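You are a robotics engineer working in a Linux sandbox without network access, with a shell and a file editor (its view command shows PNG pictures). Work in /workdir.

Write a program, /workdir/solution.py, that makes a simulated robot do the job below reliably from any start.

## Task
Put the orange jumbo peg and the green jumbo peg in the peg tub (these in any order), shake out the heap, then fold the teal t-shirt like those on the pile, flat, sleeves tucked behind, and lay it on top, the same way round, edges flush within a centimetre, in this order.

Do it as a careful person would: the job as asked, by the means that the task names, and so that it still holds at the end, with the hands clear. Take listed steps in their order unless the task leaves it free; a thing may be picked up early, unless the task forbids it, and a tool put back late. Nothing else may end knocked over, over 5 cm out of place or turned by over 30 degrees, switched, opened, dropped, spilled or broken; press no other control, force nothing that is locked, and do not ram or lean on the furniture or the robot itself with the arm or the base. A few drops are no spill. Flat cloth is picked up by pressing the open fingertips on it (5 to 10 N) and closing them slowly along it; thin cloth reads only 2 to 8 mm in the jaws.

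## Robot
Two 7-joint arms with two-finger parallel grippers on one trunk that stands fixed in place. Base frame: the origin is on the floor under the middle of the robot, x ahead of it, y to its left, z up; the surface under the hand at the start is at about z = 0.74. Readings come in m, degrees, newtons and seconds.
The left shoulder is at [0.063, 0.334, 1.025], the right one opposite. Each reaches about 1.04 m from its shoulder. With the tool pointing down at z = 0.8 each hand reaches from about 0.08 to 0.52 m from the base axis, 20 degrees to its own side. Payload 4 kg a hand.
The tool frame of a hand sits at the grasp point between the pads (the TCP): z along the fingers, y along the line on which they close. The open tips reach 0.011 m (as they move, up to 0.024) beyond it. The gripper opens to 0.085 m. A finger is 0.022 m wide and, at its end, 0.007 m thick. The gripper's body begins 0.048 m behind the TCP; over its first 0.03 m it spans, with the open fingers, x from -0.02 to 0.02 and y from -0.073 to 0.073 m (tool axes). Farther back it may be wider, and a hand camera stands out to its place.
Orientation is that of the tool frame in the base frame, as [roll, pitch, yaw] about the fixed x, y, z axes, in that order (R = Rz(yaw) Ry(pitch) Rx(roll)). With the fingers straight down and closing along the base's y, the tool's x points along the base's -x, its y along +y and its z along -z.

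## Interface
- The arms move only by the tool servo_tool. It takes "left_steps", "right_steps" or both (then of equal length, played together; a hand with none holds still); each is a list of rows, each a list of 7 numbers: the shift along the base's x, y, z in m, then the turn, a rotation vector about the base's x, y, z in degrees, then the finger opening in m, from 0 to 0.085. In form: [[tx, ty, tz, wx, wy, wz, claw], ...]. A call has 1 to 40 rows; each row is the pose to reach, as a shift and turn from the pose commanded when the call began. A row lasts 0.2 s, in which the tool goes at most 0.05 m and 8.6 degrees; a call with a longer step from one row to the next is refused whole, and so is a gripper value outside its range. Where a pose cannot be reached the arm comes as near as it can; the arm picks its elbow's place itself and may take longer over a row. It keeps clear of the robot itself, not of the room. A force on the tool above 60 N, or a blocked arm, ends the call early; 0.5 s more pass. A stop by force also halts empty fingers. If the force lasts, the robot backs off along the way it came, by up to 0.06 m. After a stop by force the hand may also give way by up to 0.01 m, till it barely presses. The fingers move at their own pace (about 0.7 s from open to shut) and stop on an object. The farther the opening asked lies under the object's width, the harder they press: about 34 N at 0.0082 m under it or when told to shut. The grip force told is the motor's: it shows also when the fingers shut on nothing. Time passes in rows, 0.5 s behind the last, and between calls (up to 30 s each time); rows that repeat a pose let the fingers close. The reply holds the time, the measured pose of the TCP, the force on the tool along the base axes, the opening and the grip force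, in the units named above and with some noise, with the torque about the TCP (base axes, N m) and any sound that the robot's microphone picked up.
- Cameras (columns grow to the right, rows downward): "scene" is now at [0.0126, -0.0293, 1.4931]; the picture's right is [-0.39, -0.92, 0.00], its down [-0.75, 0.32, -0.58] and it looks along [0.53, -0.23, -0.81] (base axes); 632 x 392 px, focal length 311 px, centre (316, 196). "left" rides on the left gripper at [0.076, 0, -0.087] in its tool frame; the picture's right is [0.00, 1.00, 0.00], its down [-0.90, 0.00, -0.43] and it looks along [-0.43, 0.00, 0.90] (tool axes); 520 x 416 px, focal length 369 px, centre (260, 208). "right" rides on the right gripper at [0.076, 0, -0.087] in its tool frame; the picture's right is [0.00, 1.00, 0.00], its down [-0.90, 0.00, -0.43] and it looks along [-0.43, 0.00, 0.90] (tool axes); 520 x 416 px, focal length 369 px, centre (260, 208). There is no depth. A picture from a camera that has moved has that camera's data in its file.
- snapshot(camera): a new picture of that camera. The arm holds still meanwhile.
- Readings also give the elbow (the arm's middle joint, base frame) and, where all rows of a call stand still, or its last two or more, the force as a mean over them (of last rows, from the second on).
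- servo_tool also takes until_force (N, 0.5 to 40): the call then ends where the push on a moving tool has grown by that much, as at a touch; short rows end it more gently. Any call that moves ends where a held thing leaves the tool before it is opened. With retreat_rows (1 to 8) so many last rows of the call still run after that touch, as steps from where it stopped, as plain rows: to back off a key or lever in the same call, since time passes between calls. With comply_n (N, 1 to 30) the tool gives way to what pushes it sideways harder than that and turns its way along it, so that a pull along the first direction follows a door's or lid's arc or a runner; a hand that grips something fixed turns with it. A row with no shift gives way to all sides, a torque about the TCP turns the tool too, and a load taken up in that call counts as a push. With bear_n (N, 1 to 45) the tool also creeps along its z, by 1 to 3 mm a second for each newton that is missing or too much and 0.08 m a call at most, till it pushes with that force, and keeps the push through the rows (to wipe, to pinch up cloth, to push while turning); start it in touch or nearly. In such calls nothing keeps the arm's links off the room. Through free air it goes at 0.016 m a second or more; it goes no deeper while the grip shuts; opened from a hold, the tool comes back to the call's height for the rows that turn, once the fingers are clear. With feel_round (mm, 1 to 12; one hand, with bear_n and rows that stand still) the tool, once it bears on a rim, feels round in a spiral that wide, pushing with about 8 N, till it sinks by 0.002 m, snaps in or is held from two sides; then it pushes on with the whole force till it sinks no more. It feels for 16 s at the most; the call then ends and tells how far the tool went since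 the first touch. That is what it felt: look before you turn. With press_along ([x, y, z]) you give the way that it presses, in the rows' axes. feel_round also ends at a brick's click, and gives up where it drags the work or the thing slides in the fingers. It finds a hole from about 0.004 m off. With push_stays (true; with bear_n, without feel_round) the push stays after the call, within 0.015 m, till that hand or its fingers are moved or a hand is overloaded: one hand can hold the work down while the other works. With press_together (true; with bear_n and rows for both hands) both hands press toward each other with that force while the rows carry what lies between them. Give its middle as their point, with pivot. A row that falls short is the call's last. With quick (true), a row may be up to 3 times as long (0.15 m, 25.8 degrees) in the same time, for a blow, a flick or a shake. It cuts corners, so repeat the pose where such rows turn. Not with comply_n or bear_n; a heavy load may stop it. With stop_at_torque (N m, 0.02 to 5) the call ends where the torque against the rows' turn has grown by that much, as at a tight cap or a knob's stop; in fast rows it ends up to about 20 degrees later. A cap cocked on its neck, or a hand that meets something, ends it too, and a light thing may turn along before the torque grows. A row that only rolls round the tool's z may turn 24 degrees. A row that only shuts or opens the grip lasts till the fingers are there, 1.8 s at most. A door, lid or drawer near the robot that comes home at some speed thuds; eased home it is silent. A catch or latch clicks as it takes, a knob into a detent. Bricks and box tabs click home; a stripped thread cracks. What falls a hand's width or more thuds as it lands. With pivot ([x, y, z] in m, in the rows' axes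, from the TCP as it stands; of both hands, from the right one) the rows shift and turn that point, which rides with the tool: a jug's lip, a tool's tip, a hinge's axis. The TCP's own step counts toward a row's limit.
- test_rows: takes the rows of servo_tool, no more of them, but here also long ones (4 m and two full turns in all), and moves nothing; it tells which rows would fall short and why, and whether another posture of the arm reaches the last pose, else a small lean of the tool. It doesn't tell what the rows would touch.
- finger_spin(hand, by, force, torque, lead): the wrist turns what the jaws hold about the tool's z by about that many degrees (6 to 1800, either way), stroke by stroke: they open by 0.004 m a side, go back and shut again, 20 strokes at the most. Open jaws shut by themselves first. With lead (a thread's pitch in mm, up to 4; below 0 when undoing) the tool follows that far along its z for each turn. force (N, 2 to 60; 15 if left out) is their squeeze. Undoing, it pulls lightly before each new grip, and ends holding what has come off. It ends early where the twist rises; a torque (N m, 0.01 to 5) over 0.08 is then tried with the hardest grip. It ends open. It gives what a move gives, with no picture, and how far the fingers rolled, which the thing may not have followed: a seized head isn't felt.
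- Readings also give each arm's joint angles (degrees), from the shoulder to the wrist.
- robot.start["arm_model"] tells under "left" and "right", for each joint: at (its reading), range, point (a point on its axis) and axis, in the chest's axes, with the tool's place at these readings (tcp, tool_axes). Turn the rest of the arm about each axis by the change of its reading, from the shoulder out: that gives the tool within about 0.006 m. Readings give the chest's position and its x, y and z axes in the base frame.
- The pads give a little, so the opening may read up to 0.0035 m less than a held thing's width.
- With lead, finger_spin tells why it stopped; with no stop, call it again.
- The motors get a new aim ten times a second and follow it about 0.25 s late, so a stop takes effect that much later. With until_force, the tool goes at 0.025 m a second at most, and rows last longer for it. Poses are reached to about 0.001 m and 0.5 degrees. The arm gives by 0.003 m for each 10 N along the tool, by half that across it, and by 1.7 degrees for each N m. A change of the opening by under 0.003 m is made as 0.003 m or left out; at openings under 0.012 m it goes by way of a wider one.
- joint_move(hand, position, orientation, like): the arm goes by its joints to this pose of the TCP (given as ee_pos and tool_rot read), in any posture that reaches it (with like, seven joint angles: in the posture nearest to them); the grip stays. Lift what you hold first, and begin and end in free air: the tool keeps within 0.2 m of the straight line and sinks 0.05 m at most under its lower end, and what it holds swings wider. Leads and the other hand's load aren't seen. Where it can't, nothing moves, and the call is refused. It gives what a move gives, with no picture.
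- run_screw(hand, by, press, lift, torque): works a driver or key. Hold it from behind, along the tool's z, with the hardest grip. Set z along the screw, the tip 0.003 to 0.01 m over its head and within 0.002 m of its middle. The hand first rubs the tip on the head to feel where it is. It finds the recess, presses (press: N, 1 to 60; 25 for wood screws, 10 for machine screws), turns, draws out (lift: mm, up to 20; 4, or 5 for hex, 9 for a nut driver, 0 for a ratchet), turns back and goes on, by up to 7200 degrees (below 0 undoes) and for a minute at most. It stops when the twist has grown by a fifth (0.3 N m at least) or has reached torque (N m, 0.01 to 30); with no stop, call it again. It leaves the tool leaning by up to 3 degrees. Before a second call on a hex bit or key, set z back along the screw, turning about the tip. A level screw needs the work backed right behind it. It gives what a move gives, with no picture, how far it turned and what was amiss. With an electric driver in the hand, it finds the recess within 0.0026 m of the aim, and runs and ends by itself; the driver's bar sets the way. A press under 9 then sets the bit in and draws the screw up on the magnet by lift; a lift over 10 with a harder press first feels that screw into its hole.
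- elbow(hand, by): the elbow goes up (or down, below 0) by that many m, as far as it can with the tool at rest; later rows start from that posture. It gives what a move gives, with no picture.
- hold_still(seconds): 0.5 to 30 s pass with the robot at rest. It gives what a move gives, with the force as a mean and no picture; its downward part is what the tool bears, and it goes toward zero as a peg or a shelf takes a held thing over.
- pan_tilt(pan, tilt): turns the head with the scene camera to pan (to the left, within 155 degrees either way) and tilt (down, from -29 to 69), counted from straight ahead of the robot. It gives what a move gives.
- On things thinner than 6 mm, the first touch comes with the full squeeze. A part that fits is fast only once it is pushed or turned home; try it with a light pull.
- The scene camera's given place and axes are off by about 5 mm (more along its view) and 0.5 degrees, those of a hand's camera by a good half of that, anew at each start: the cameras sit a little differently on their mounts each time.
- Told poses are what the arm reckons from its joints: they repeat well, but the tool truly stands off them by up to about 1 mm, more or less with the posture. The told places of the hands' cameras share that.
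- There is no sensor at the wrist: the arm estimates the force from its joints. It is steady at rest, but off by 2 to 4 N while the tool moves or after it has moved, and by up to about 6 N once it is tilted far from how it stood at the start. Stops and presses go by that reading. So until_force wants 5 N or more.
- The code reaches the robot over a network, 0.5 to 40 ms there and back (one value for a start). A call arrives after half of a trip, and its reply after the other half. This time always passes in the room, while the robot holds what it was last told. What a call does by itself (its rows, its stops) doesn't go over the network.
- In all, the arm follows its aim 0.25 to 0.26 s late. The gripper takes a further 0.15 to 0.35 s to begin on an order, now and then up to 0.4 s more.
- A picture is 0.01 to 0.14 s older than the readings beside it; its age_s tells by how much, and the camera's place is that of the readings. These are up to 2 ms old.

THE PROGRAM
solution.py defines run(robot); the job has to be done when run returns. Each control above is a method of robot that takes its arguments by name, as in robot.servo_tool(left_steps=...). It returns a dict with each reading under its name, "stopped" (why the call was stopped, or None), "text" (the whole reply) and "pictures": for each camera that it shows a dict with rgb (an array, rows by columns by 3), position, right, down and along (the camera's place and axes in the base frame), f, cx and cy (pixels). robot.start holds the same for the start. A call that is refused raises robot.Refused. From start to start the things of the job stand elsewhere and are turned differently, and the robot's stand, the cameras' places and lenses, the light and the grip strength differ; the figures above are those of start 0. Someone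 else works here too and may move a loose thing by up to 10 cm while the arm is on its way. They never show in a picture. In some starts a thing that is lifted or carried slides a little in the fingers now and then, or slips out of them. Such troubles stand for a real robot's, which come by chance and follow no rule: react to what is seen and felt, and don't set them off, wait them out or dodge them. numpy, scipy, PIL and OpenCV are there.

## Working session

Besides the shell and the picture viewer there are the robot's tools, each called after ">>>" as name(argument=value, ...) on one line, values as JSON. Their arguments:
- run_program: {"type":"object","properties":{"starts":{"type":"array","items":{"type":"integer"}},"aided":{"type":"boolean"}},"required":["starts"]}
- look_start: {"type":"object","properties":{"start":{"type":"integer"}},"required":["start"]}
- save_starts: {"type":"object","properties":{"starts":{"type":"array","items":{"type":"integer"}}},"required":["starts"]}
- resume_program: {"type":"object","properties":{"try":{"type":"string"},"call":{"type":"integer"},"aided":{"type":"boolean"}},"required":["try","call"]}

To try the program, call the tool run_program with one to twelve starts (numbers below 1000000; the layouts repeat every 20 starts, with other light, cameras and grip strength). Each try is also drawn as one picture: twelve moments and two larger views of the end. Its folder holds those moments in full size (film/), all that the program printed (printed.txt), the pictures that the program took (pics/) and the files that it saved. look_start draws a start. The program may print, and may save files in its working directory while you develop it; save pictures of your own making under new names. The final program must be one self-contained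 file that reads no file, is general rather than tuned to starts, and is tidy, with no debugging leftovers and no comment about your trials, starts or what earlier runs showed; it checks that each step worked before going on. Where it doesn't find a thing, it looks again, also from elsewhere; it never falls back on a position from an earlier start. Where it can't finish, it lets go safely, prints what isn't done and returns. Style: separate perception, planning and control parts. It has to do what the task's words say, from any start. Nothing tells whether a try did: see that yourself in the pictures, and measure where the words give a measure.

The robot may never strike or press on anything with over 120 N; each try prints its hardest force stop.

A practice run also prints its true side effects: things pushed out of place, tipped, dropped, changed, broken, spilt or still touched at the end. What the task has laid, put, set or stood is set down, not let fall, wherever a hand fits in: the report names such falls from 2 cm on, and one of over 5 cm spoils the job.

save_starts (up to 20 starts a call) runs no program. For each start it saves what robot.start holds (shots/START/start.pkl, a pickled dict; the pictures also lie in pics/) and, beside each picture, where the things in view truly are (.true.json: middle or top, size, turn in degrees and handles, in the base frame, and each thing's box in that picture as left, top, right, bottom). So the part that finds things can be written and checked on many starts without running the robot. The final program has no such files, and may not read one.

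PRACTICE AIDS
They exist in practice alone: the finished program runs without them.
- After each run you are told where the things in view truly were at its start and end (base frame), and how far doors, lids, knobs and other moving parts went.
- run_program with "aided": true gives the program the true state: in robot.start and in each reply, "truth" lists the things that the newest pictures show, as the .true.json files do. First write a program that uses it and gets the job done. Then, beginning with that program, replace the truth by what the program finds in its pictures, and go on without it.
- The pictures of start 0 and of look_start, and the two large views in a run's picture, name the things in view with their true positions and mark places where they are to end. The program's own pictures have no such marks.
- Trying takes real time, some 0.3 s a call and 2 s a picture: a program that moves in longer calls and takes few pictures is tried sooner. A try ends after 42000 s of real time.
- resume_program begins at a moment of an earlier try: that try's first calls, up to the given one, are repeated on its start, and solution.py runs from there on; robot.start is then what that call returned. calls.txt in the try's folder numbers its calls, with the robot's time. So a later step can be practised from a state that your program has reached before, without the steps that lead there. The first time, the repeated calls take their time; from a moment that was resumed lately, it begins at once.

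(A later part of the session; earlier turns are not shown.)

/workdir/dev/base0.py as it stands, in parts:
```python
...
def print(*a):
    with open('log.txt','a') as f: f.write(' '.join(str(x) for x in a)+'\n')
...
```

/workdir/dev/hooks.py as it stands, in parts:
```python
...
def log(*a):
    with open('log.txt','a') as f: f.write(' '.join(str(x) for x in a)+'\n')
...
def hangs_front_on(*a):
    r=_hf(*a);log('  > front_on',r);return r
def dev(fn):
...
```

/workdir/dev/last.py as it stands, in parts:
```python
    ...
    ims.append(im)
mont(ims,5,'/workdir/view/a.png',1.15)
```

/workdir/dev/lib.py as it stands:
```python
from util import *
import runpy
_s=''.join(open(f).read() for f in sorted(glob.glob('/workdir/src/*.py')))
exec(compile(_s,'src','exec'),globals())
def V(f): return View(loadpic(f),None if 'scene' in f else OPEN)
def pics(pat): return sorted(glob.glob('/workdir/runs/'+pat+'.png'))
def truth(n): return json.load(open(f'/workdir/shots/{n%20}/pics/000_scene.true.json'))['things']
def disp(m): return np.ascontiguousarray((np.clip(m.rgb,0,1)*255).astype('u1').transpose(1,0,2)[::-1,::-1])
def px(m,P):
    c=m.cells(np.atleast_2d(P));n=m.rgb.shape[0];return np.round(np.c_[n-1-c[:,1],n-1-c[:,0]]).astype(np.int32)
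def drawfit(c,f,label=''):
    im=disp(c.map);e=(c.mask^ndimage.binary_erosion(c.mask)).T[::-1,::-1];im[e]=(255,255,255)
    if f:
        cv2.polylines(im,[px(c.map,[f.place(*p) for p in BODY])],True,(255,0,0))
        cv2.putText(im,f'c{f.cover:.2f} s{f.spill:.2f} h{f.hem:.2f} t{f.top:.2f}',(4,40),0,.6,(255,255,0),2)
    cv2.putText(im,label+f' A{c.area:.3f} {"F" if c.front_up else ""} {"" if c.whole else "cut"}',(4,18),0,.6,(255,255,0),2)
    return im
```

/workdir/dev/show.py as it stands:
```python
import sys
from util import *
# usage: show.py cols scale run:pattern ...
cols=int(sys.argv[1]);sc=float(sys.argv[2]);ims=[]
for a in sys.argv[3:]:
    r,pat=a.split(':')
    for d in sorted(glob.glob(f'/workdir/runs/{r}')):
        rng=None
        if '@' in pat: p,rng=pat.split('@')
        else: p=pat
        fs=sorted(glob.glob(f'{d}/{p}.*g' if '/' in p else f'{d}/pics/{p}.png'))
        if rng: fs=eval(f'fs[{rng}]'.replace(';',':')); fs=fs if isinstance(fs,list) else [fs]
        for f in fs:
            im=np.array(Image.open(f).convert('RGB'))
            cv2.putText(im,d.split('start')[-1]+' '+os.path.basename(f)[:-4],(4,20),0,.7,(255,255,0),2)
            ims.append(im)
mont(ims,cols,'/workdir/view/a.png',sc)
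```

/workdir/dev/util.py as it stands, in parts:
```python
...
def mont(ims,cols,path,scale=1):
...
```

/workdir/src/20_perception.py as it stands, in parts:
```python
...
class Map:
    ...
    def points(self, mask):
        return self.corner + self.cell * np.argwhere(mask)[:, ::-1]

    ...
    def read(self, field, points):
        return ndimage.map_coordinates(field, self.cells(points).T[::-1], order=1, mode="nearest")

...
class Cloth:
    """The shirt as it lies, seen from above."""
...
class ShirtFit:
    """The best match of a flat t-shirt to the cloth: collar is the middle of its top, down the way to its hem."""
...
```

>>> run_program(starts=[60,61,62,64,66,71,73,74,75,79])

```text
start 60: the program ran to its end; ended at 595 s after 212 calls; force stops 0; side effects: none; picture: runs/017_start60/film.png
truly, at the start (base frame, m): jumbo peg middle [0.471, -0.426, 0.756], turned -91.0 degrees; peg tub top [0.572, -0.437, 0.752], turned -96.0 degrees; jumbo peg middle [0.4, -0.403, 0.756], turned 130.0 degrees; teal t-shirt middle [0.523, -0.1, 0.775], its own corners (two of the hem, then the upper outer ends) [[0.567, -0.107, 0.741], [0.517, -0.127, 0.742], [0.407, -0.109, 0.741], [0.563, -0.042, 0.741]], the middle of its top edge [0.494, -0.099, 0.796], 18% lying open; small wooden board middle [0.513, -0.43, 0.744], turned -96.0 degrees; folded pink t-shirt middle [0.398, 0.175, 0.771], turned -88.0 degrees; peg tub middle [0.572, -0.437, 0.77], turned -96.0 degrees; folded yellow t-shirt middle [0.408, 0.179, 0.75], turned -89.0 degrees
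truly, at the end (base frame, m): jumbo peg middle [0.59, -0.432, 0.76], turned -100.0 degrees; peg tub top [0.568, -0.429, 0.752], turned -100.0 degrees; jumbo peg middle [0.548, -0.425, 0.76], turned 80.0 degrees; teal t-shirt middle [0.402, 0.185, 0.796], its own corners (two of the hem, then the upper outer ends) [[0.503, 0.23, 0.792], [0.496, 0.172, 0.792], [0.442, 0.122, 0.792], [0.401, 0.221, 0.791]], the middle of its top edge [0.511, 0.19, 0.785], 26% lying open; small wooden board middle [0.508, -0.418, 0.744], turned -100.0 degrees; peg tub middle [0.568, -0.429, 0.77], turned -100.0 degrees; folded pink t-shirt middle [0.398, 0.175, 0.771], turned -88.0 degrees
[-0.016  0.023 -0.008  0.012]

start 61: the program ran to its end; ended at 899 s after 311 calls; force stops 0; side effects: none; picture: runs/017_start61/film.png
truly, at the start (base frame, m): jumbo peg middle [0.475, -0.389, 0.756], turned -81.0 degrees; peg tub top [0.577, -0.381, 0.752], turned -86.0 degrees; jumbo peg middle [0.417, -0.393, 0.756], turned -92.0 degrees; teal t-shirt middle [0.523, -0.1, 0.775], its own corners (two of the hem, then the upper outer ends) [[0.567, -0.107, 0.741], [0.517, -0.127, 0.742], [0.407, -0.109, 0.741], [0.563, -0.042, 0.741]], the middle of its top edge [0.494, -0.099, 0.796], 18% lying open; peg tub middle [0.577, -0.381, 0.77], turned -86.0 degrees; small wooden board middle [0.517, -0.386, 0.744], turned -86.0 degrees; folded pink t-shirt middle [0.397, 0.181, 0.771], turned -89.0 degrees; folded yellow t-shirt middle [0.405, 0.183, 0.75], turned -91.0 degrees
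truly, at the end (base frame, m): jumbo peg middle [0.556, -0.384, 0.76], turned -87.0 degrees; peg tub top [0.577, -0.381, 0.752], turned -86.0 degrees; jumbo peg middle [0.599, -0.38, 0.76], turned -87.0 degrees; teal t-shirt middle [0.618, -0.154, 0.748], its own corners (two of the hem, then the upper outer ends) [[0.49, 0.073, 0.742], [0.73, 0.04, 0.772], [0.698, -0.295, 0.745], [0.395, -0.265, 0.742]], the middle of its top edge [0.593, -0.217, 0.746], 72% lying open; small wooden board middle [0.517, -0.386, 0.744], turned -86.0 degrees; peg tub middle [0.577, -0.381, 0.77], turned -86.0 degrees; folded pink t-shirt middle [0.397, 0.181, 0.771], turned -89.0 degrees; folded yellow t-shirt middle [0.405, 0.183, 0.75], turned -91.0 degrees
EXC rouble("the shirt doesn't come to lie flat")
<run_path>.Trouble: the shirt doesn't come to lie flat

start 62: the program ran to its end; ended at 947 s after 335 calls; force stops 0; side effects: none; picture: runs/017_start62/film.png
truly, at the start (base frame, m): jumbo peg middle [0.582, -0.474, 0.756], turned -100.0 degrees; peg tub top [0.68, -0.5, 0.752], turned -105.0 degrees; jumbo peg middle [0.526, -0.458, 0.756], turned -111.0 degrees; teal t-shirt middle [0.623, -0.15, 0.775], its own corners (two of the hem, then the upper outer ends) [[0.667, -0.157, 0.741], [0.617, -0.177, 0.742], [0.507, -0.159, 0.741], [0.663, -0.092, 0.741]], the middle of its top edge [0.594, -0.149, 0.796], 18% lying open; small wooden board middle [0.622, -0.485, 0.744], turned -105.0 degrees; peg tub middle [0.68, -0.5, 0.77], turned -105.0 degrees; folded pink t-shirt middle [0.491, 0.112, 0.771], turned -88.0 degrees; folded yellow t-shirt middle [0.5, 0.115, 0.75], turned -89.0 degrees
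truly, at the end (base frame, m): jumbo peg middle [0.699, -0.508, 0.76], turned -106.0 degrees; peg tub top [0.68, -0.5, 0.752], turned -105.0 degrees; jumbo peg middle [0.659, -0.497, 0.76], turned -105.0 degrees; teal t-shirt middle [0.722, -0.142, 0.745], its own corners (two of the hem, then the upper outer ends) [[0.493, -0.04, 0.743], [0.557, -0.336, 0.744], [0.859, -0.363, 0.755], [0.768, 0.111, 0.758]], the middle of its top edge [0.74, -0.139, 0.746], 73% lying open; small wooden board middle [0.622, -0.485, 0.744], turned -105.0 degrees
EXC rouble("the shirt doesn't come to lie flat")
<run_path>.Trouble: the shirt doesn't come to lie flat

start 64: the program ran to its end; ended at 952 s after 336 calls; force stops 0; side effects: none; picture: runs/017_start64/film.png
truly, at the start (base frame, m): jumbo peg middle [0.539, -0.23, 0.756], turned -79.0 degrees; peg tub top [0.641, -0.22, 0.752], turned -84.0 degrees; jumbo peg middle [0.482, -0.236, 0.756], turned -90.0 degrees; teal t-shirt middle [0.551, 0.053, 0.772], its own corners (two of the hem, then the upper outer ends) [[0.555, -0.026, 0.741], [0.546, 0.046, 0.741], [0.649, 0.102, 0.741], [0.474, -0.002, 0.741]], the middle of its top edge [0.573, 0.137, 0.745], 20% lying open; small wooden board middle [0.581, -0.226, 0.744], turned -84.0 degrees; peg tub middle [0.641, -0.22, 0.77], turned -84.0 degrees; folded pink t-shirt middle [0.447, 0.331, 0.771], turned -89.0 degrees; folded yellow t-shirt middle [0.455, 0.333, 0.75], turned -91.0 degrees
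truly, at the end (base frame, m): jumbo peg middle [0.621, -0.224, 0.76], turned -84.0 degrees; peg tub top [0.642, -0.22, 0.752], turned -84.0 degrees; jumbo peg middle [0.665, -0.222, 0.76], turned -85.0 degrees; teal t-shirt middle [0.69, 0.056, 0.746], its own corners (two of the hem, then the upper outer ends) [[0.477, 0.184, 0.742], [0.526, -0.099, 0.742], [0.807, -0.168, 0.754], [0.713, 0.294, 0.741]], the middle of its top edge [0.692, 0.047, 0.747], 67% lying open; folded pink t-shirt middle [0.447, 0.331, 0.771], turned -89.0 degrees; folded yellow t-shirt middle [0.455, 0.333, 0.75], turned -91.0 degrees
EXC rouble("the shirt doesn't come to lie flat")
<run_path>.Trouble: the shirt doesn't come to lie flat

start 66: the program ran to its end; ended at 944 s after 331 calls; force stops 0; side effects: none; picture: runs/017_start66/film.png
truly, at the start (base frame, m): jumbo peg middle [0.463, -0.515, 0.756], turned -88.0 degrees; peg tub top [0.565, -0.521, 0.752], turned -93.0 degrees; jumbo peg middle [0.405, -0.512, 0.756], turned -99.0 degrees; teal t-shirt middle [0.497, -0.15, 0.775], its own corners (two of the hem, then the upper outer ends) [[0.453, -0.143, 0.741], [0.503, -0.123, 0.742], [0.613, -0.141, 0.741], [0.457, -0.208, 0.741]], the middle of its top edge [0.527, -0.151, 0.796], 18% lying open; peg tub middle [0.565, -0.521, 0.77], turned -93.0 degrees; small wooden board middle [0.505, -0.518, 0.744], turned -93.0 degrees; folded pink t-shirt middle [0.397, 0.131, 0.771], turned -89.0 degrees; folded yellow t-shirt middle [0.405, 0.133, 0.75], turned -91.0 degrees
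truly, at the end (base frame, m): jumbo peg middle [0.584, -0.523, 0.76], turned -93.0 degrees; peg tub top [0.565, -0.521, 0.752], turned -93.0 degrees; jumbo peg middle [0.542, -0.523, 0.76], turned -94.0 degrees; teal t-shirt middle [0.647, -0.176, 0.746], its own corners (two of the hem, then the upper outer ends) [[0.407, -0.064, 0.742], [0.502, -0.366, 0.752], [0.752, -0.396, 0.758], [0.679, 0.081, 0.753]], the middle of its top edge [0.653, -0.18, 0.746], 69% lying open; small wooden board middle [0.505, -0.518, 0.744], turned -93.0 degrees; peg tub middle [0.565, -0.521, 0.77], turned -93.0 degrees
EXC rouble("the shirt doesn't come to lie flat")
<run_path>.Trouble: the shirt doesn't come to lie flat

start 71: the program ran to its end; ended at 930 s after 326 calls; force stops 0; side effects: none; picture: runs/017_start71/film.png
truly, at the start (base frame, m): jumbo peg middle [0.596, -0.279, 0.756], turned -78.0 degrees; peg tub top [0.697, -0.267, 0.752], turned -83.0 degrees; jumbo peg middle [0.523, -0.269, 0.756], turned -54.0 degrees; teal t-shirt middle [0.597, 0.05, 0.775], its own corners (two of the hem, then the upper outer ends) [[0.553, 0.057, 0.741], [0.603, 0.077, 0.742], [0.713, 0.06, 0.741], [0.557, -0.008, 0.741]], the middle of its top edge [0.627, 0.05, 0.796], 18% lying open; small wooden board middle [0.637, -0.274, 0.744], turned -83.0 degrees; folded pink t-shirt middle [0.512, 0.329, 0.771], turned -84.0 degrees
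truly, at the end (base frame, m): jumbo peg middle [0.678, -0.268, 0.76], turned -84.0 degrees; peg tub top [0.699, -0.267, 0.752], turned -83.0 degrees; jumbo peg middle [0.722, -0.261, 0.76], turned -84.0 degrees; teal t-shirt middle [0.64, 0.017, 0.746], its own corners (two of the hem, then the upper outer ends) [[0.774, 0.187, 0.771], [0.792, -0.112, 0.765], [0.568, -0.151, 0.741], [0.543, 0.168, 0.741]], the middle of its top edge [0.443, -0.004, 0.743], 84% lying open; folded pink t-shirt middle [0.512, 0.329, 0.771], turned -84.0 degrees; folded yellow t-shirt middle [0.521, 0.336, 0.75], turned -85.0 degrees
EXC rouble("the shirt doesn't come to lie flat")
<run_path>.Trouble: the shirt doesn't come to lie flat

start 73: the program ran to its end; ended at 477 s after 176 calls; force stops 0; side effects: none; picture: runs/017_start73/film.png
truly, at the start (base frame, m): jumbo peg middle [0.617, -0.307, 0.756], turned -93.0 degrees; peg tub top [0.718, -0.321, 0.752], turned -98.0 degrees; jumbo peg middle [0.56, -0.298, 0.756], turned -104.0 degrees; teal t-shirt middle [0.673, 0.051, 0.775], its own corners (two of the hem, then the upper outer ends) [[0.717, 0.043, 0.741], [0.667, 0.024, 0.742], [0.557, 0.041, 0.741], [0.713, 0.108, 0.741]], the middle of its top edge [0.644, 0.051, 0.796], 18% lying open; small wooden board middle [0.658, -0.313, 0.744], turned -98.0 degrees; folded pink t-shirt middle [0.578, 0.317, 0.771], turned -88.0 degrees; peg tub middle [0.718, -0.321, 0.77], turned -98.0 degrees; folded yellow t-shirt middle [0.587, 0.32, 0.75], turned -90.0 degrees
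truly, at the end (base frame, m): jumbo peg middle [0.741, -0.327, 0.76], turned -98.0 degrees; peg tub top [0.719, -0.321, 0.752], turned -98.0 degrees; jumbo peg middle [0.7, -0.322, 0.76], turned -99.0 degrees; teal t-shirt middle [0.609, 0.316, 0.794], its own corners (two of the hem, then the upper outer ends) [[0.694, 0.333, 0.784], [0.697, 0.253, 0.782], [0.638, 0.322, 0.789], [0.616, 0.393, 0.792]], the middle of its top edge [0.706, 0.327, 0.766], 27% lying open; folded pink t-shirt middle [0.578, 0.317, 0.771], turned -88.0 degrees; folded yellow t-shirt middle [0.587, 0.32, 0.75], turned -90.0 degrees
[-0.038  0.044  0.008 -0.001]

start 74: the program ran to its end; ended at 937 s after 326 calls; force stops 0; side effects: none; picture: runs/017_start74/film.png
truly, at the start (base frame, m): jumbo peg middle [0.618, -0.53, 0.756], turned -76.0 degrees; peg tub top [0.719, -0.515, 0.752], turned -81.0 degrees; jumbo peg middle [0.56, -0.539, 0.756], turned -87.0 degrees; teal t-shirt middle [0.673, -0.149, 0.775], its own corners (two of the hem, then the upper outer ends) [[0.717, -0.157, 0.741], [0.667, -0.176, 0.742], [0.558, -0.159, 0.741], [0.713, -0.092, 0.741]], the middle of its top edge [0.644, -0.149, 0.796], 18% lying open; folded pink t-shirt middle [0.547, 0.132, 0.771], turned -89.0 degrees; folded yellow t-shirt middle [0.555, 0.134, 0.75], turned -91.0 degrees; small wooden board middle [0.659, -0.524, 0.744], turned -81.0 degrees
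truly, at the end (base frame, m): jumbo peg middle [0.694, -0.526, 0.76], turned -81.0 degrees; peg tub top [0.721, -0.515, 0.752], turned -81.0 degrees; jumbo peg middle [0.738, -0.52, 0.76], turned -80.0 degrees; teal t-shirt middle [0.782, -0.182, 0.746], its own corners (two of the hem, then the upper outer ends) [[0.577, -0.345, 0.742], [0.583, -0.032, 0.742], [0.836, 0.055, 0.743], [0.913, -0.409, 0.76]], the middle of its top edge [0.787, -0.196, 0.746], 72% lying open
EXC rouble("the shirt doesn't come to lie flat")
<run_path>.Trouble: the shirt doesn't come to lie flat

start 75: the program ran to its end; ended at 890 s after 300 calls; force stops 0; side effects: none; picture: runs/017_start75/film.png
truly, at the start (base frame, m): jumbo peg middle [0.633, -0.253, 0.756], turned -100.0 degrees; peg tub top [0.732, -0.279, 0.752], turned -105.0 degrees; jumbo peg middle [0.577, -0.238, 0.756], turned -111.0 degrees; teal t-shirt middle [0.647, 0.05, 0.775], its own corners (two of the hem, then the upper outer ends) [[0.603, 0.057, 0.741], [0.653, 0.077, 0.742], [0.763, 0.06, 0.741], [0.607, -0.008, 0.741]], the middle of its top edge [0.677, 0.05, 0.796], 18% lying open; folded pink t-shirt middle [0.545, 0.291, 0.771], turned -90.0 degrees; small wooden board middle [0.674, -0.264, 0.744], turned -105.0 degrees; folded yellow t-shirt middle [0.553, 0.292, 0.75], turned -92.0 degrees; peg tub middle [0.732, -0.279, 0.77], turned -105.0 degrees
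truly, at the end (base frame, m): jumbo peg middle [0.752, -0.282, 0.76], turned -104.0 degrees; peg tub top [0.732, -0.279, 0.752], turned -105.0 degrees; jumbo peg middle [0.711, -0.27, 0.76], turned -106.0 degrees; teal t-shirt middle [0.693, -0.018, 0.746], its own corners (two of the hem, then the upper outer ends) [[0.807, 0.142, 0.758], [0.847, -0.133, 0.776], [0.614, -0.175, 0.742], [0.6, 0.184, 0.741]], the middle of its top edge [0.5, -0.039, 0.742], 82% lying open; folded pink t-shirt middle [0.545, 0.291, 0.771], turned -90.0 degrees; folded yellow t-shirt middle [0.553, 0.292, 0.75], turned -92.0 degrees
spreading the shirt: the move was stopped: stopped in row 9 (right hand): the held thing left the tool; the commanded pose is now the measured one
EXC rouble("the shirt doesn't come to lie flat")
<run_path>.Trouble: the shirt doesn't come to lie flat

start 79: the program ran to its end; ended at 897 s after 322 calls; force stops 0; side effects: none; picture: runs/017_start79/film.png
truly, at the start (base frame, m): jumbo peg middle [0.431, -0.474, 0.756], turned -95.0 degrees; peg tub top [0.531, -0.491, 0.752], turned -100.0 degrees; jumbo peg middle [0.374, -0.464, 0.756], turned -106.0 degrees; teal t-shirt middle [0.451, -0.097, 0.772], its own corners (two of the hem, then the upper outer ends) [[0.455, -0.176, 0.741], [0.446, -0.104, 0.741], [0.549, -0.047, 0.741], [0.374, -0.152, 0.741]], the middle of its top edge [0.473, -0.013, 0.745], 20% lying open; peg tub middle [0.531, -0.491, 0.77], turned -100.0 degrees; small wooden board middle [0.472, -0.481, 0.744], turned -100.0 degrees; folded pink t-shirt middle [0.357, 0.179, 0.771], turned -88.0 degrees; folded yellow t-shirt middle [0.367, 0.183, 0.75], turned -89.0 degrees
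truly, at the end (base frame, m): jumbo peg middle [0.545, -0.499, 0.76], turned -100.0 degrees; peg tub top [0.532, -0.491, 0.752], turned -100.0 degrees; jumbo peg middle [0.505, -0.49, 0.76], turned -99.0 degrees; teal t-shirt middle [0.58, -0.178, 0.745], its own corners (two of the hem, then the upper outer ends) [[0.726, -0.006, 0.762], [0.744, -0.306, 0.773], [0.502, -0.336, 0.741], [0.477, -0.02, 0.741]], the middle of its top edge [0.384, -0.196, 0.742], 85% lying open; small wooden board middle [0.472, -0.481, 0.744], turned -100.0 degrees; peg tub middle [0.532, -0.491, 0.77], turned -100.0 degrees; folded pink t-shirt middle [0.357, 0.179, 0.771], turned -88.0 degrees; folded yellow t-shirt middle [0.367, 0.183, 0.75], turned -89.0 degrees
EXC rouble("the shirt doesn't come to lie flat")
<run_path>.Trouble: the shirt doesn't come to lie flat
```

```bash
cd /workdir; cat > dev/seq.py <<'E'
"""seq.py run starts(comma) [first:last] [cols] [scale]: top views at each FIT / strip of a run"""
import sys,re
from lib import *
ims=[];sl=eval('slice(%s)'%(sys.argv[3].replace(':',',') if len(sys.argv)>3 else 'None'));cols=int(sys.argv[4]) if len(sys.argv)>4 else 6
for n in sys.argv[2].split(','):
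    d=f'/workdir/runs/{sys.argv[1]}_start{n}';L=open(d+'/log.txt').read().split('\n')
    fs=sorted(glob.glob(d+'/pics/*.png'),key=lambda f:int(os.path.basename(f).split('_')[0]));k=-1;row=[]
    for l in L:
        if ' snap ' in l: k+=1
        if '> FIT' in l: row.append(fs[k])
    row=row[sl];out=[]
    for f in row:
        v=V(f);c=Cloth(v,v.position[:2]+[0.07,0]);c=Cloth(v,(c.points.min(0)+c.points.max(0))/2,half=0.3)
        out.append(drawfit(c,ShirtFit(c),n+':'+os.path.basename(f).split('_')[0]))
    ims+=out+[out[0]*0]*(-len(out)%cols)
mont(ims,cols,'/workdir/view/a.png',float(sys.argv[5]) if len(sys.argv)>5 else 1.0)
E
for n in 60 61 62 71 73 75; do echo == $n; grep -E "FIT|front_on|STRIP|OVERH" runs/017_start$n/log.txt | cut -c5-110; done; cd dev; python3 seq.py 017 60,61,62,71,79 0:6
```

```text
== 60
FIT area 0.089 front True cover 0.67 spill 0.021 hem 0.58 top 0.17 down -102 collar [0.707 0.159]
FIT area 0.099 front False cover 0.71 spill 0.002 hem 0.94 top 0.01 down -180 collar [ 0.894 -0.114]
front_on True
FIT area 0.115 front True cover 0.84 spill 0.004 hem 0.93 top 0.03 down 90 collar [ 0.49 -0.36]
front_on False
FIT area 0.120 front False cover 0.85 spill 0.005 hem 0.87 top 0.03 down 8 collar [ 0.379 -0.19 ]
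front_on False
FIT area 0.128 front False cover 0.90 spill 0.005 hem 0.84 top 0.20 down 3 collar [ 0.346 -0.147]
front_on False
FIT area 0.137 front False cover 0.97 spill 0.015 hem 0.93 top 0.79 down 4 collar [ 0.338 -0.163]
STRIP [ 0.552 -0.141] -3.7238821931713035 0.4261823830722401 [[0.085 0.086 0.086 0.087 0.086 0.087 0.087 0
OVERHANG [-0.016  0.023 -0.008  0.012]
== 61
FIT area 0.091 front True cover 0.68 spill 0.026 hem 0.60 top 0.17 down -106 collar [0.73  0.145]
FIT area 0.099 front False cover 0.71 spill 0.003 hem 0.88 top 0.01 down -171 collar [ 0.87  -0.029]
front_on False
FIT area 0.120 front True cover 0.87 spill 0.003 hem 0.89 top 0.06 down 4 collar [ 0.359 -0.138]
front_on False
FIT area 0.120 front True cover 0.88 spill 0.005 hem 0.91 top 0.05 down 5 collar [ 0.344 -0.147]
front_on False
FIT area 0.120 front True cover 0.88 spill 0.004 hem 0.94 top 0.05 down 5 collar [ 0.34 -0.14]
front_on False
FIT area 0.103 front True cover 0.77 spill 0.004 hem 0.94 top 0.01 down 88 collar [ 0.474 -0.373]
front_on False
FIT area 0.115 front False cover 0.81 spill 0.013 hem 0.91 top 0.02 down 6 collar [ 0.368 -0.155]
FIT area 0.067 front False cover 0.50 spill 0.019 hem 0.25 top 0.51 down -58 collar [0.621 0.116]
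FIT area 0.057 front False cover 0.43 spill 0.008 hem 0.80 top 0.00 down 11 collar [ 0.335 -0.073]
FIT area 0.104 front False cover 0.75 spill 0.018 hem 0.89 top 0.06 down 8 collar [ 0.317 -0.128]
front_on False
FIT area 0.104 front False cover 0.75 spill 0.015 hem 0.89 top 0.09 down 6 collar [ 0.344 -0.151]
front_on False
FIT area 0.106 front False cover 0.76 spill 0.024 hem 0.88 top 0.08 down 5 collar [ 0.343 -0.141]
front_on False
== 62
FIT area 0.089 front True cover 0.67 spill 0.026 hem 0.60 top 0.16 down -98 collar [0.776 0.107]
FIT area 0.103 front False cover 0.74 spill 0.004 hem 0.94 top 0.01 down -177 collar [ 0.96  -0.162]
front_on True
FIT area 0.117 front True cover 0.84 spill 0.002 hem 0.89 top 0.03 down 92 collar [ 0.589 -0.423]
front_on False
FIT area 0.109 front False cover 0.82 spill 0.009 hem 0.75 top 0.14 down -75 collar [0.599 0.022]
FIT area 0.091 front False cover 0.68 spill 0.029 hem 0.52 top 0.26 down -98 collar [0.782 0.094]
FIT area 0.107 front False cover 0.76 spill 0.003 hem 0.93 top 0.01 down -171 collar [ 0.943 -0.141]
front_on False
FIT area 0.124 front False cover 0.88 spill 0.003 hem 0.90 top 0.06 down 6 collar [ 0.407 -0.242]
front_on False
FIT area 0.124 front False cover 0.89 spill 0.004 hem 0.93 top 0.06 down 3 collar [ 0.39  -0.219]
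front_on False
FIT area 0.126 front False cover 0.89 spill 0.004 hem 0.92 top 0.07 down 4 collar [ 0.39  -0.235]
front_on False
FIT area 0.128 front False cover 0.90 spill 0.005 hem 0.97 top 0.07 down 4 collar [ 0.39  -0.227]
front_on False
FIT area 0.127 front False cover 0.90 spill 0.004 hem 0.95 top 0.06 down 5 collar [ 0.391 -0.233]
FIT area 0.098 front False cover 0.73 spill 0.031 hem 0.66 top 0.17 down 121 collar [ 0.869 -0.353]
== 71
FIT area 0.079 front False cover 0.61 spill 0.014 hem 0.61 top 0.14 down 119 collar [ 0.926 -0.217]
FIT area 0.104 front False cover 0.75 spill 0.003 hem 0.92 top 0.01 down -174 collar [0.98  0.087]
front_on True
FIT area 0.107 front True cover 0.81 spill 0.003 hem 0.92 top 0.02 down 90 collar [ 0.604 -0.204]
front_on False
FIT area 0.109 front False cover 0.80 spill 0.019 hem 0.90 top 0.01 down 6 collar [ 0.434 -0.031]
front_on False
FIT area 0.109 front False cover 0.79 spill 0.017 hem 0.88 top 0.01 down 5 collar [ 0.413 -0.022]
front_on False
FIT area 0.112 front False cover 0.82 spill 0.016 hem 0.92 top 0.02 down 7 collar [ 0.415 -0.026]
front_on False
FIT area 0.125 front False cover 0.90 spill 0.004 hem 0.82 top 0.23 down 1 collar [0.41  0.046]
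FIT area 0.101 front False cover 0.75 spill 0.037 hem 0.68 top 0.25 down -92 collar [0.727 0.319]
FIT area 0.104 front False cover 0.75 spill 0.004 hem 0.94 top 0.01 down -165 collar [0.967 0.137]
front_on False
FIT area 0.129 front False cover 0.90 spill 0.003 hem 0.93 top 0.08 down 5 collar [ 0.432 -0.01 ]
front_on False
FIT area 0.126 front False cover 0.91 spill 0.004 hem 0.95 top 0.10 down 4 collar [0.408 0.003]
front_on False
FIT area 0.127 front False cover 0.91 spill 0.005 hem 0.96 top 0.09 down 5 collar [0.409 0.002]
front_on False
== 73
FIT area 0.102 front True cover 0.75 spill 0.042 hem 0.66 top 0.23 down -94 collar [0.824 0.282]
FIT area 0.102 front False cover 0.74 spill 0.003 hem 0.87 top 0.01 down -173 collar [1.053 0.023]
front_on True
FIT area 0.118 front True cover 0.86 spill 0.003 hem 0.86 top 0.04 down 94 collar [ 0.698 -0.217]
front_on False
FIT area 0.135 front False cover 0.95 spill 0.003 hem 0.86 top 0.79 down 5 collar [ 0.513 -0.05 ]
STRIP [ 0.724 -0.021] 1.1510281574924608 0.4177903053746015 [[0.084 0.085 0.085 0.086 0.086 0.086 0.087 0.
OVERHANG [-0.038  0.044  0.008 -0.001]
== 75
FIT area 0.107 front False cover 0.77 spill 0.003 hem 0.89 top 0.01 down -167 collar [0.997 0.102]
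front_on True
FIT area 0.103 front True cover 0.77 spill 0.004 hem 0.86 top 0.01 down 91 collar [ 0.653 -0.242]
front_on False
FIT area 0.118 front False cover 0.86 spill 0.009 hem 0.95 top 0.03 down 7 collar [ 0.454 -0.048]
FIT area 0.117 front False cover 0.85 spill 0.007 hem 0.91 top 0.03 down 7 collar [ 0.457 -0.049]
front_on False
FIT area 0.119 front False cover 0.86 spill 0.007 hem 0.91 top 0.03 down 5 collar [ 0.445 -0.031]
front_on False
FIT area 0.120 front False cover 0.86 spill 0.007 hem 0.91 top 0.03 down 5 collar [ 0.446 -0.03 ]
front_on False
FIT area 0.122 front False cover 0.87 spill 0.005 hem 0.91 top 0.04 down 6 collar [ 0.445 -0.031]
FIT area 0.094 front False cover 0.71 spill 0.019 hem 0.64 top 0.31 down -88 collar [0.76  0.325]
FIT area 0.103 front False cover 0.76 spill 0.044 hem 0.68 top 0.29 down -94 collar [0.769 0.302]
FIT area 0.103 front False cover 0.75 spill 0.004 hem 0.92 top 0.01 down -168 collar [1.004 0.097]
front_on False
FIT area 0.123 front False cover 0.87 spill 0.003 hem 0.86 top 0.06 down 4 collar [ 0.462 -0.026]
front_on False
FIT area 0.123 front False cover 0.88 spill 0.004 hem 0.90 top 0.05 down 3 collar [ 0.445 -0.033]
front_on FalseTraceback (most recent call last):
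  File "/workdir/dev/seq.py", line 13, in <module>
    v=V(f);c=Cloth(v,v.position[:2]+[0.07,0]);c=Cloth(v,(c.points.min(0)+c.points.max(0))/2,half=0.3)
                                                         ^^^^^^^^
AttributeError: 'Cloth' object has no attribute 'points'
```

View /workdir/view/a.png

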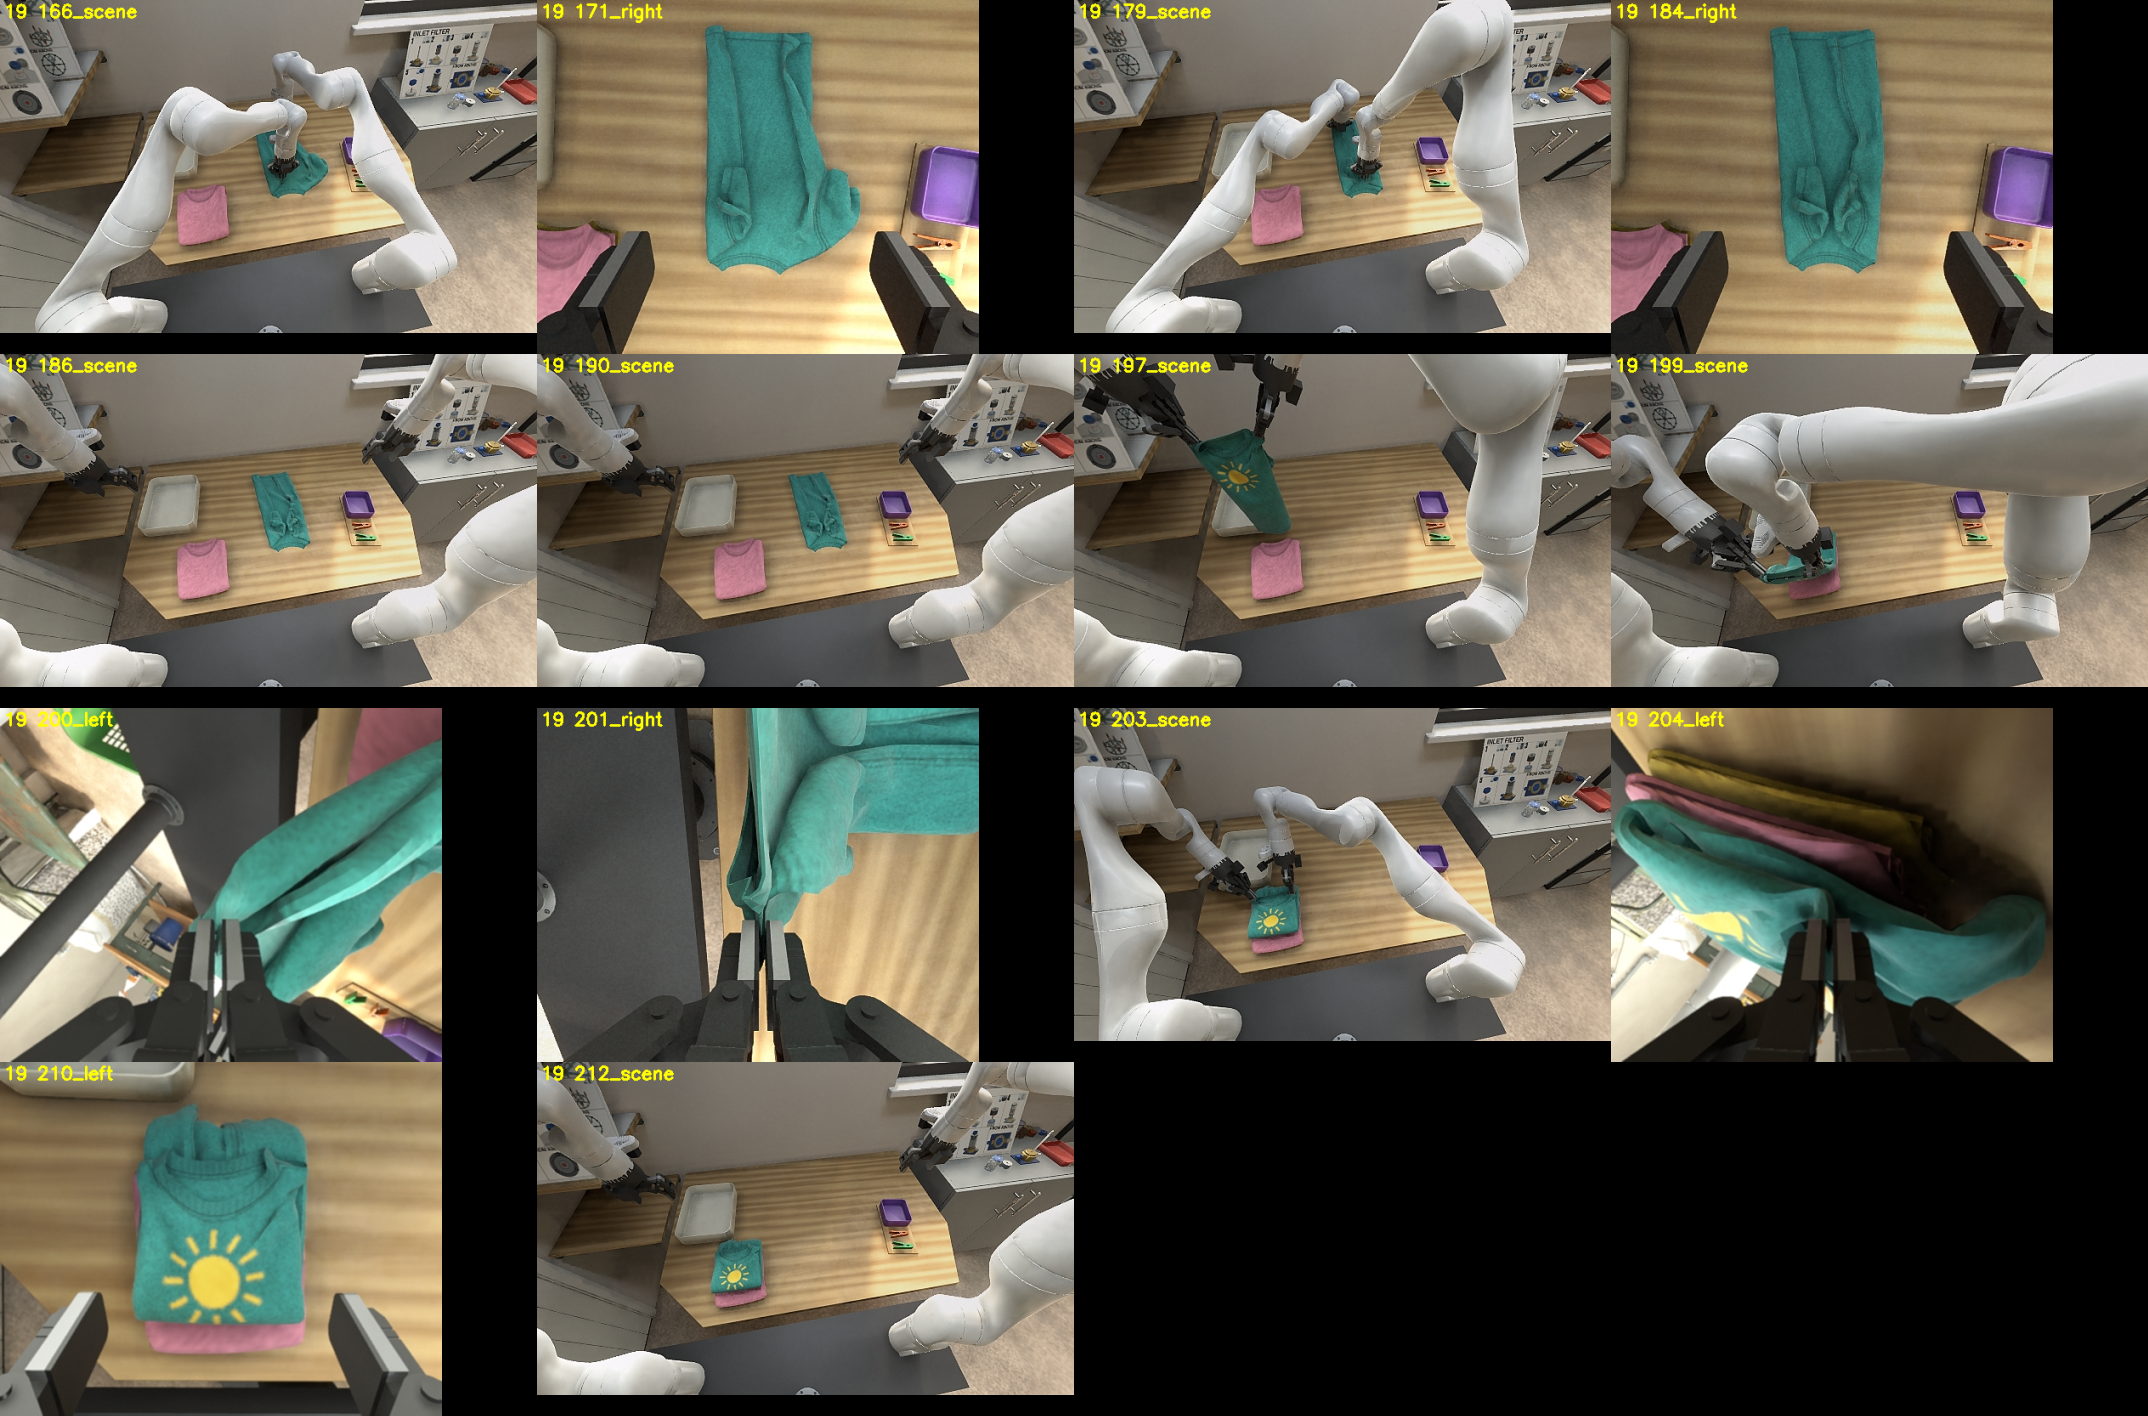

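```bash
cd /workdir; ls runs/017_start60/pics/*.png | wc -l; grep -c " snap " runs/017_start60/log.txt; ls runs/017_start60/pics | head -8; sed -i "s|;k=-1;row=\[\]|;fs=[f for f in fs if '/000_' not in f];k=-1;row=[]|" dev/seq.py; cd dev; python3 seq.py 017 60,61,62,71,79 0:6 && echo ok
```

```text
36
33
000_left.json
000_left.png
000_right.json
000_right.png
000_scene.json
000_scene.png
006_scene.json
006_scene.png
ok
```

View /workdir/view/a.png

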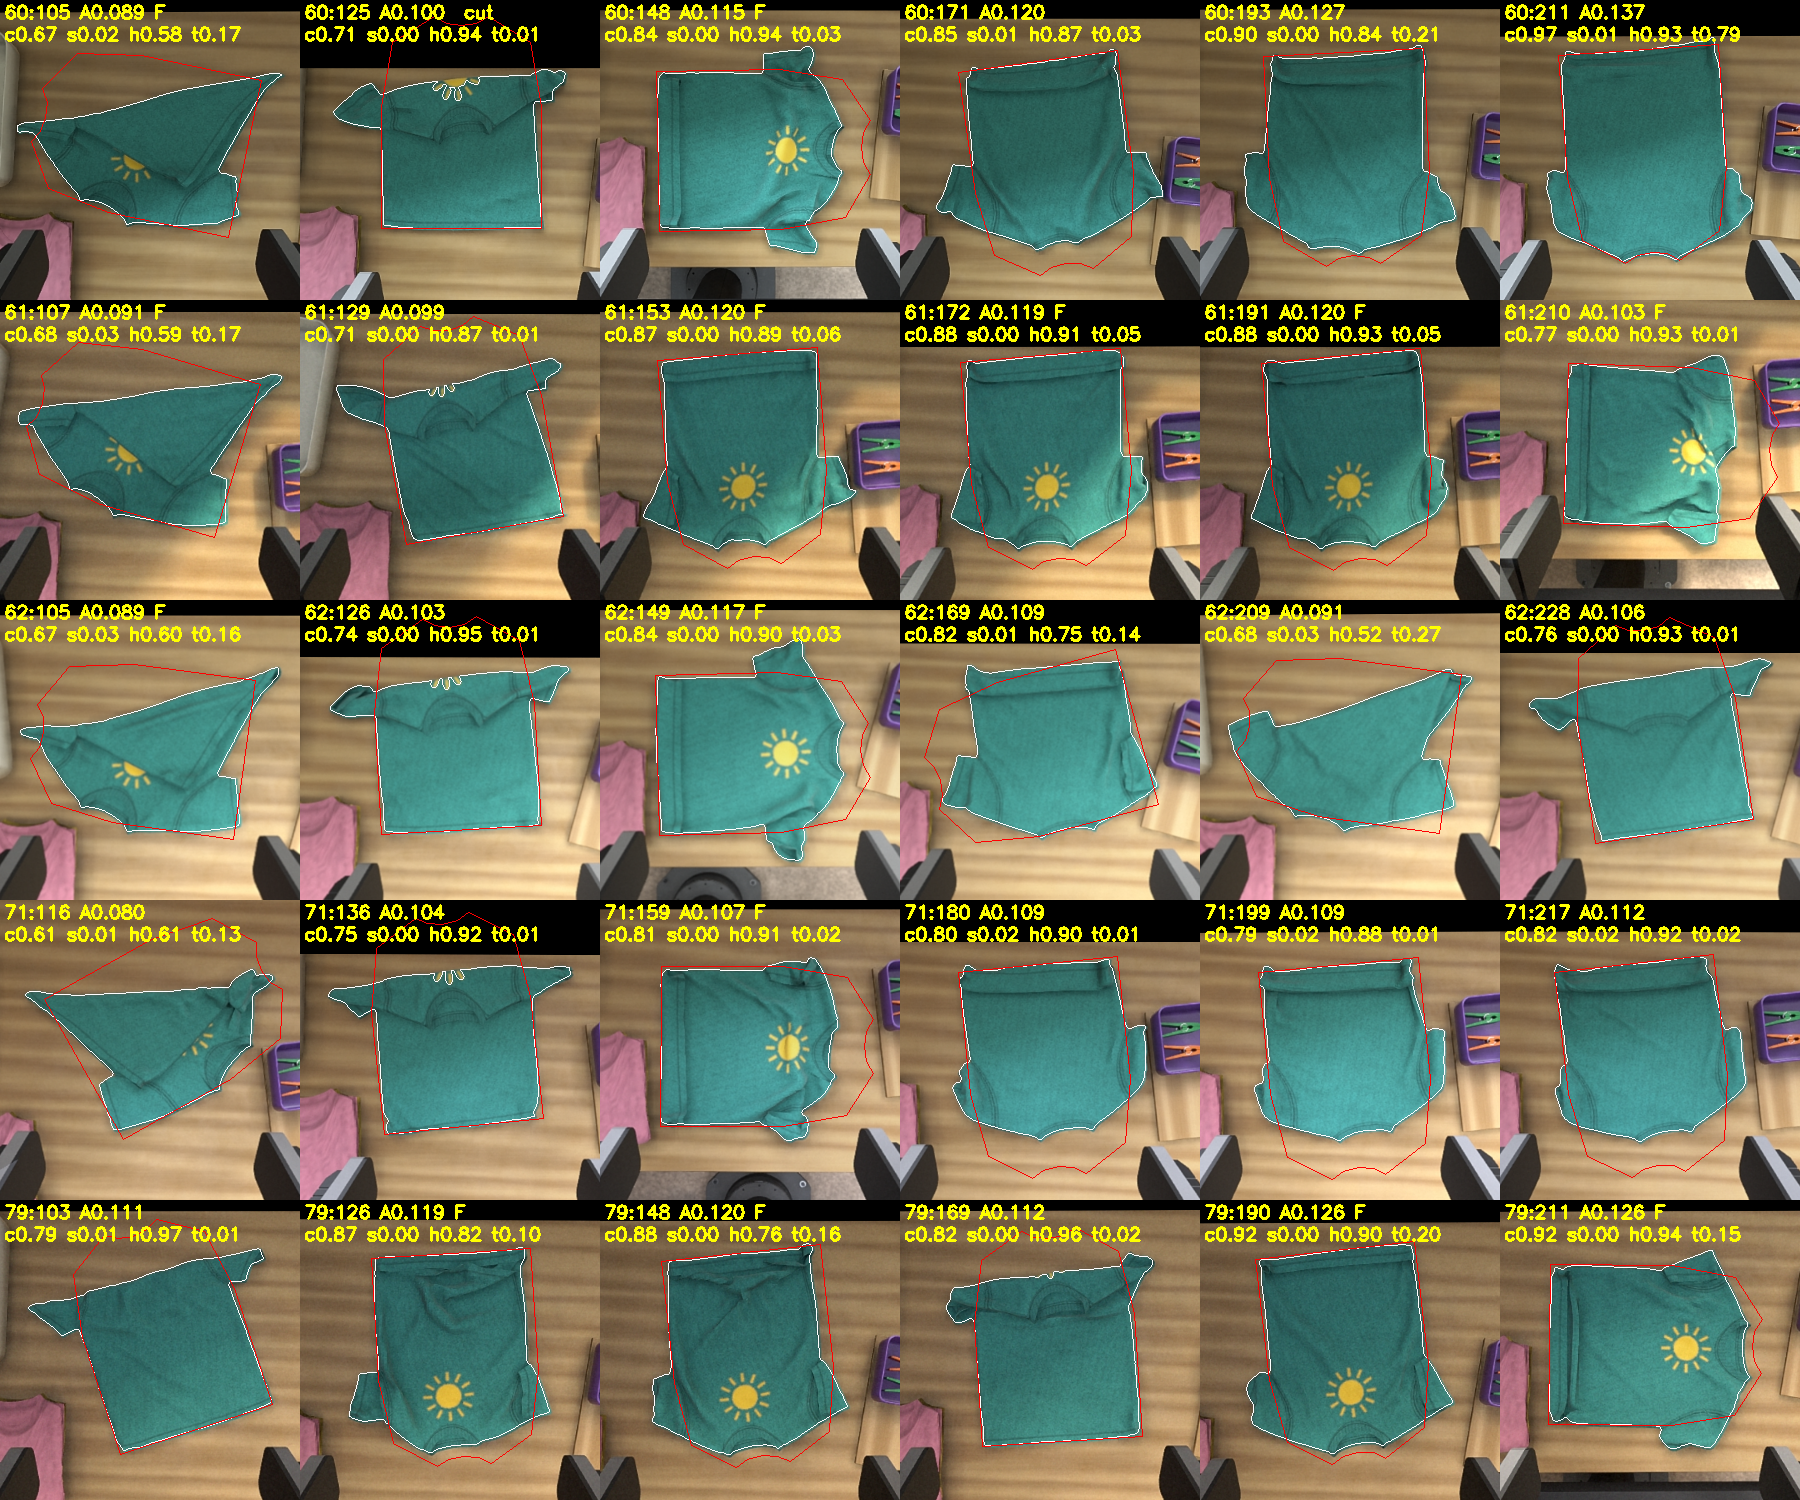

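```bash
cd /workdir; python3 - <<'E'
import json
for t in json.load(open('shots/0/pics/000_scene.true.json'))['things']:
    if 'board' in t['name'] or 'tub' in t['name']: print({k:v for k,v in t.items() if k!='box'})
E
cat > dev/hang.py <<'E'
import sys
from lib import *
ims=[]
for n in sys.argv[2].split(','):
    d=f'/workdir/runs/{sys.argv[1]}_start{n}';L=open(d+'/log.txt').read().split('\n')
    fs=sorted(glob.glob(d+'/pics/*.png'),key=lambda f:int(os.path.basename(f).split('_')[0]));fs=[f for f in fs if '/000_' not in f];k=-1;row=[]
    for l in L:
        if ' snap ' in l: k+=1
        if '> front_on' in l: row.append((fs[k],l))
    for f,l in row[:int(sys.argv[3])]:
        im=np.array(Image.open(f).convert('RGB'))[:,130:500].copy();cv2.putText(im,n+l[12:],(4,20),0,.7,(255,255,0),2);ims.append(im)
mont(ims,5,'/workdir/view/a.png',1)
E
cd dev; python3 hang.py 017 60,61,62,64,66,71,73,74,75,79 1; cp ../view/a.png ../view/b.png; cd ..; python3 dev/show.py 4 0.9 '017_start60:*t@-4;' '017_start73:*t@-4;'
```

```text
{'name': 'peg tub', 'top': [0.573, -0.437, 0.752], 'size': [0.104, 0.119], 'yaw': -96.0}
{'name': 'small wooden board', 'centre': [0.513, -0.43, 0.744], 'size': [0.12, 0.26, 0.008], 'yaw': -96.0, 'tilt': 0, 'foot_top_z': [0.74, 0.748]}
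{'name': 'peg tub', 'centre': [0.573, -0.437, 0.77], 'size': [0.11, 0.125, 0.045], 'yaw': -96.0, 'tilt': 0, 'foot_top_z': [0.748, 0.793]}
```

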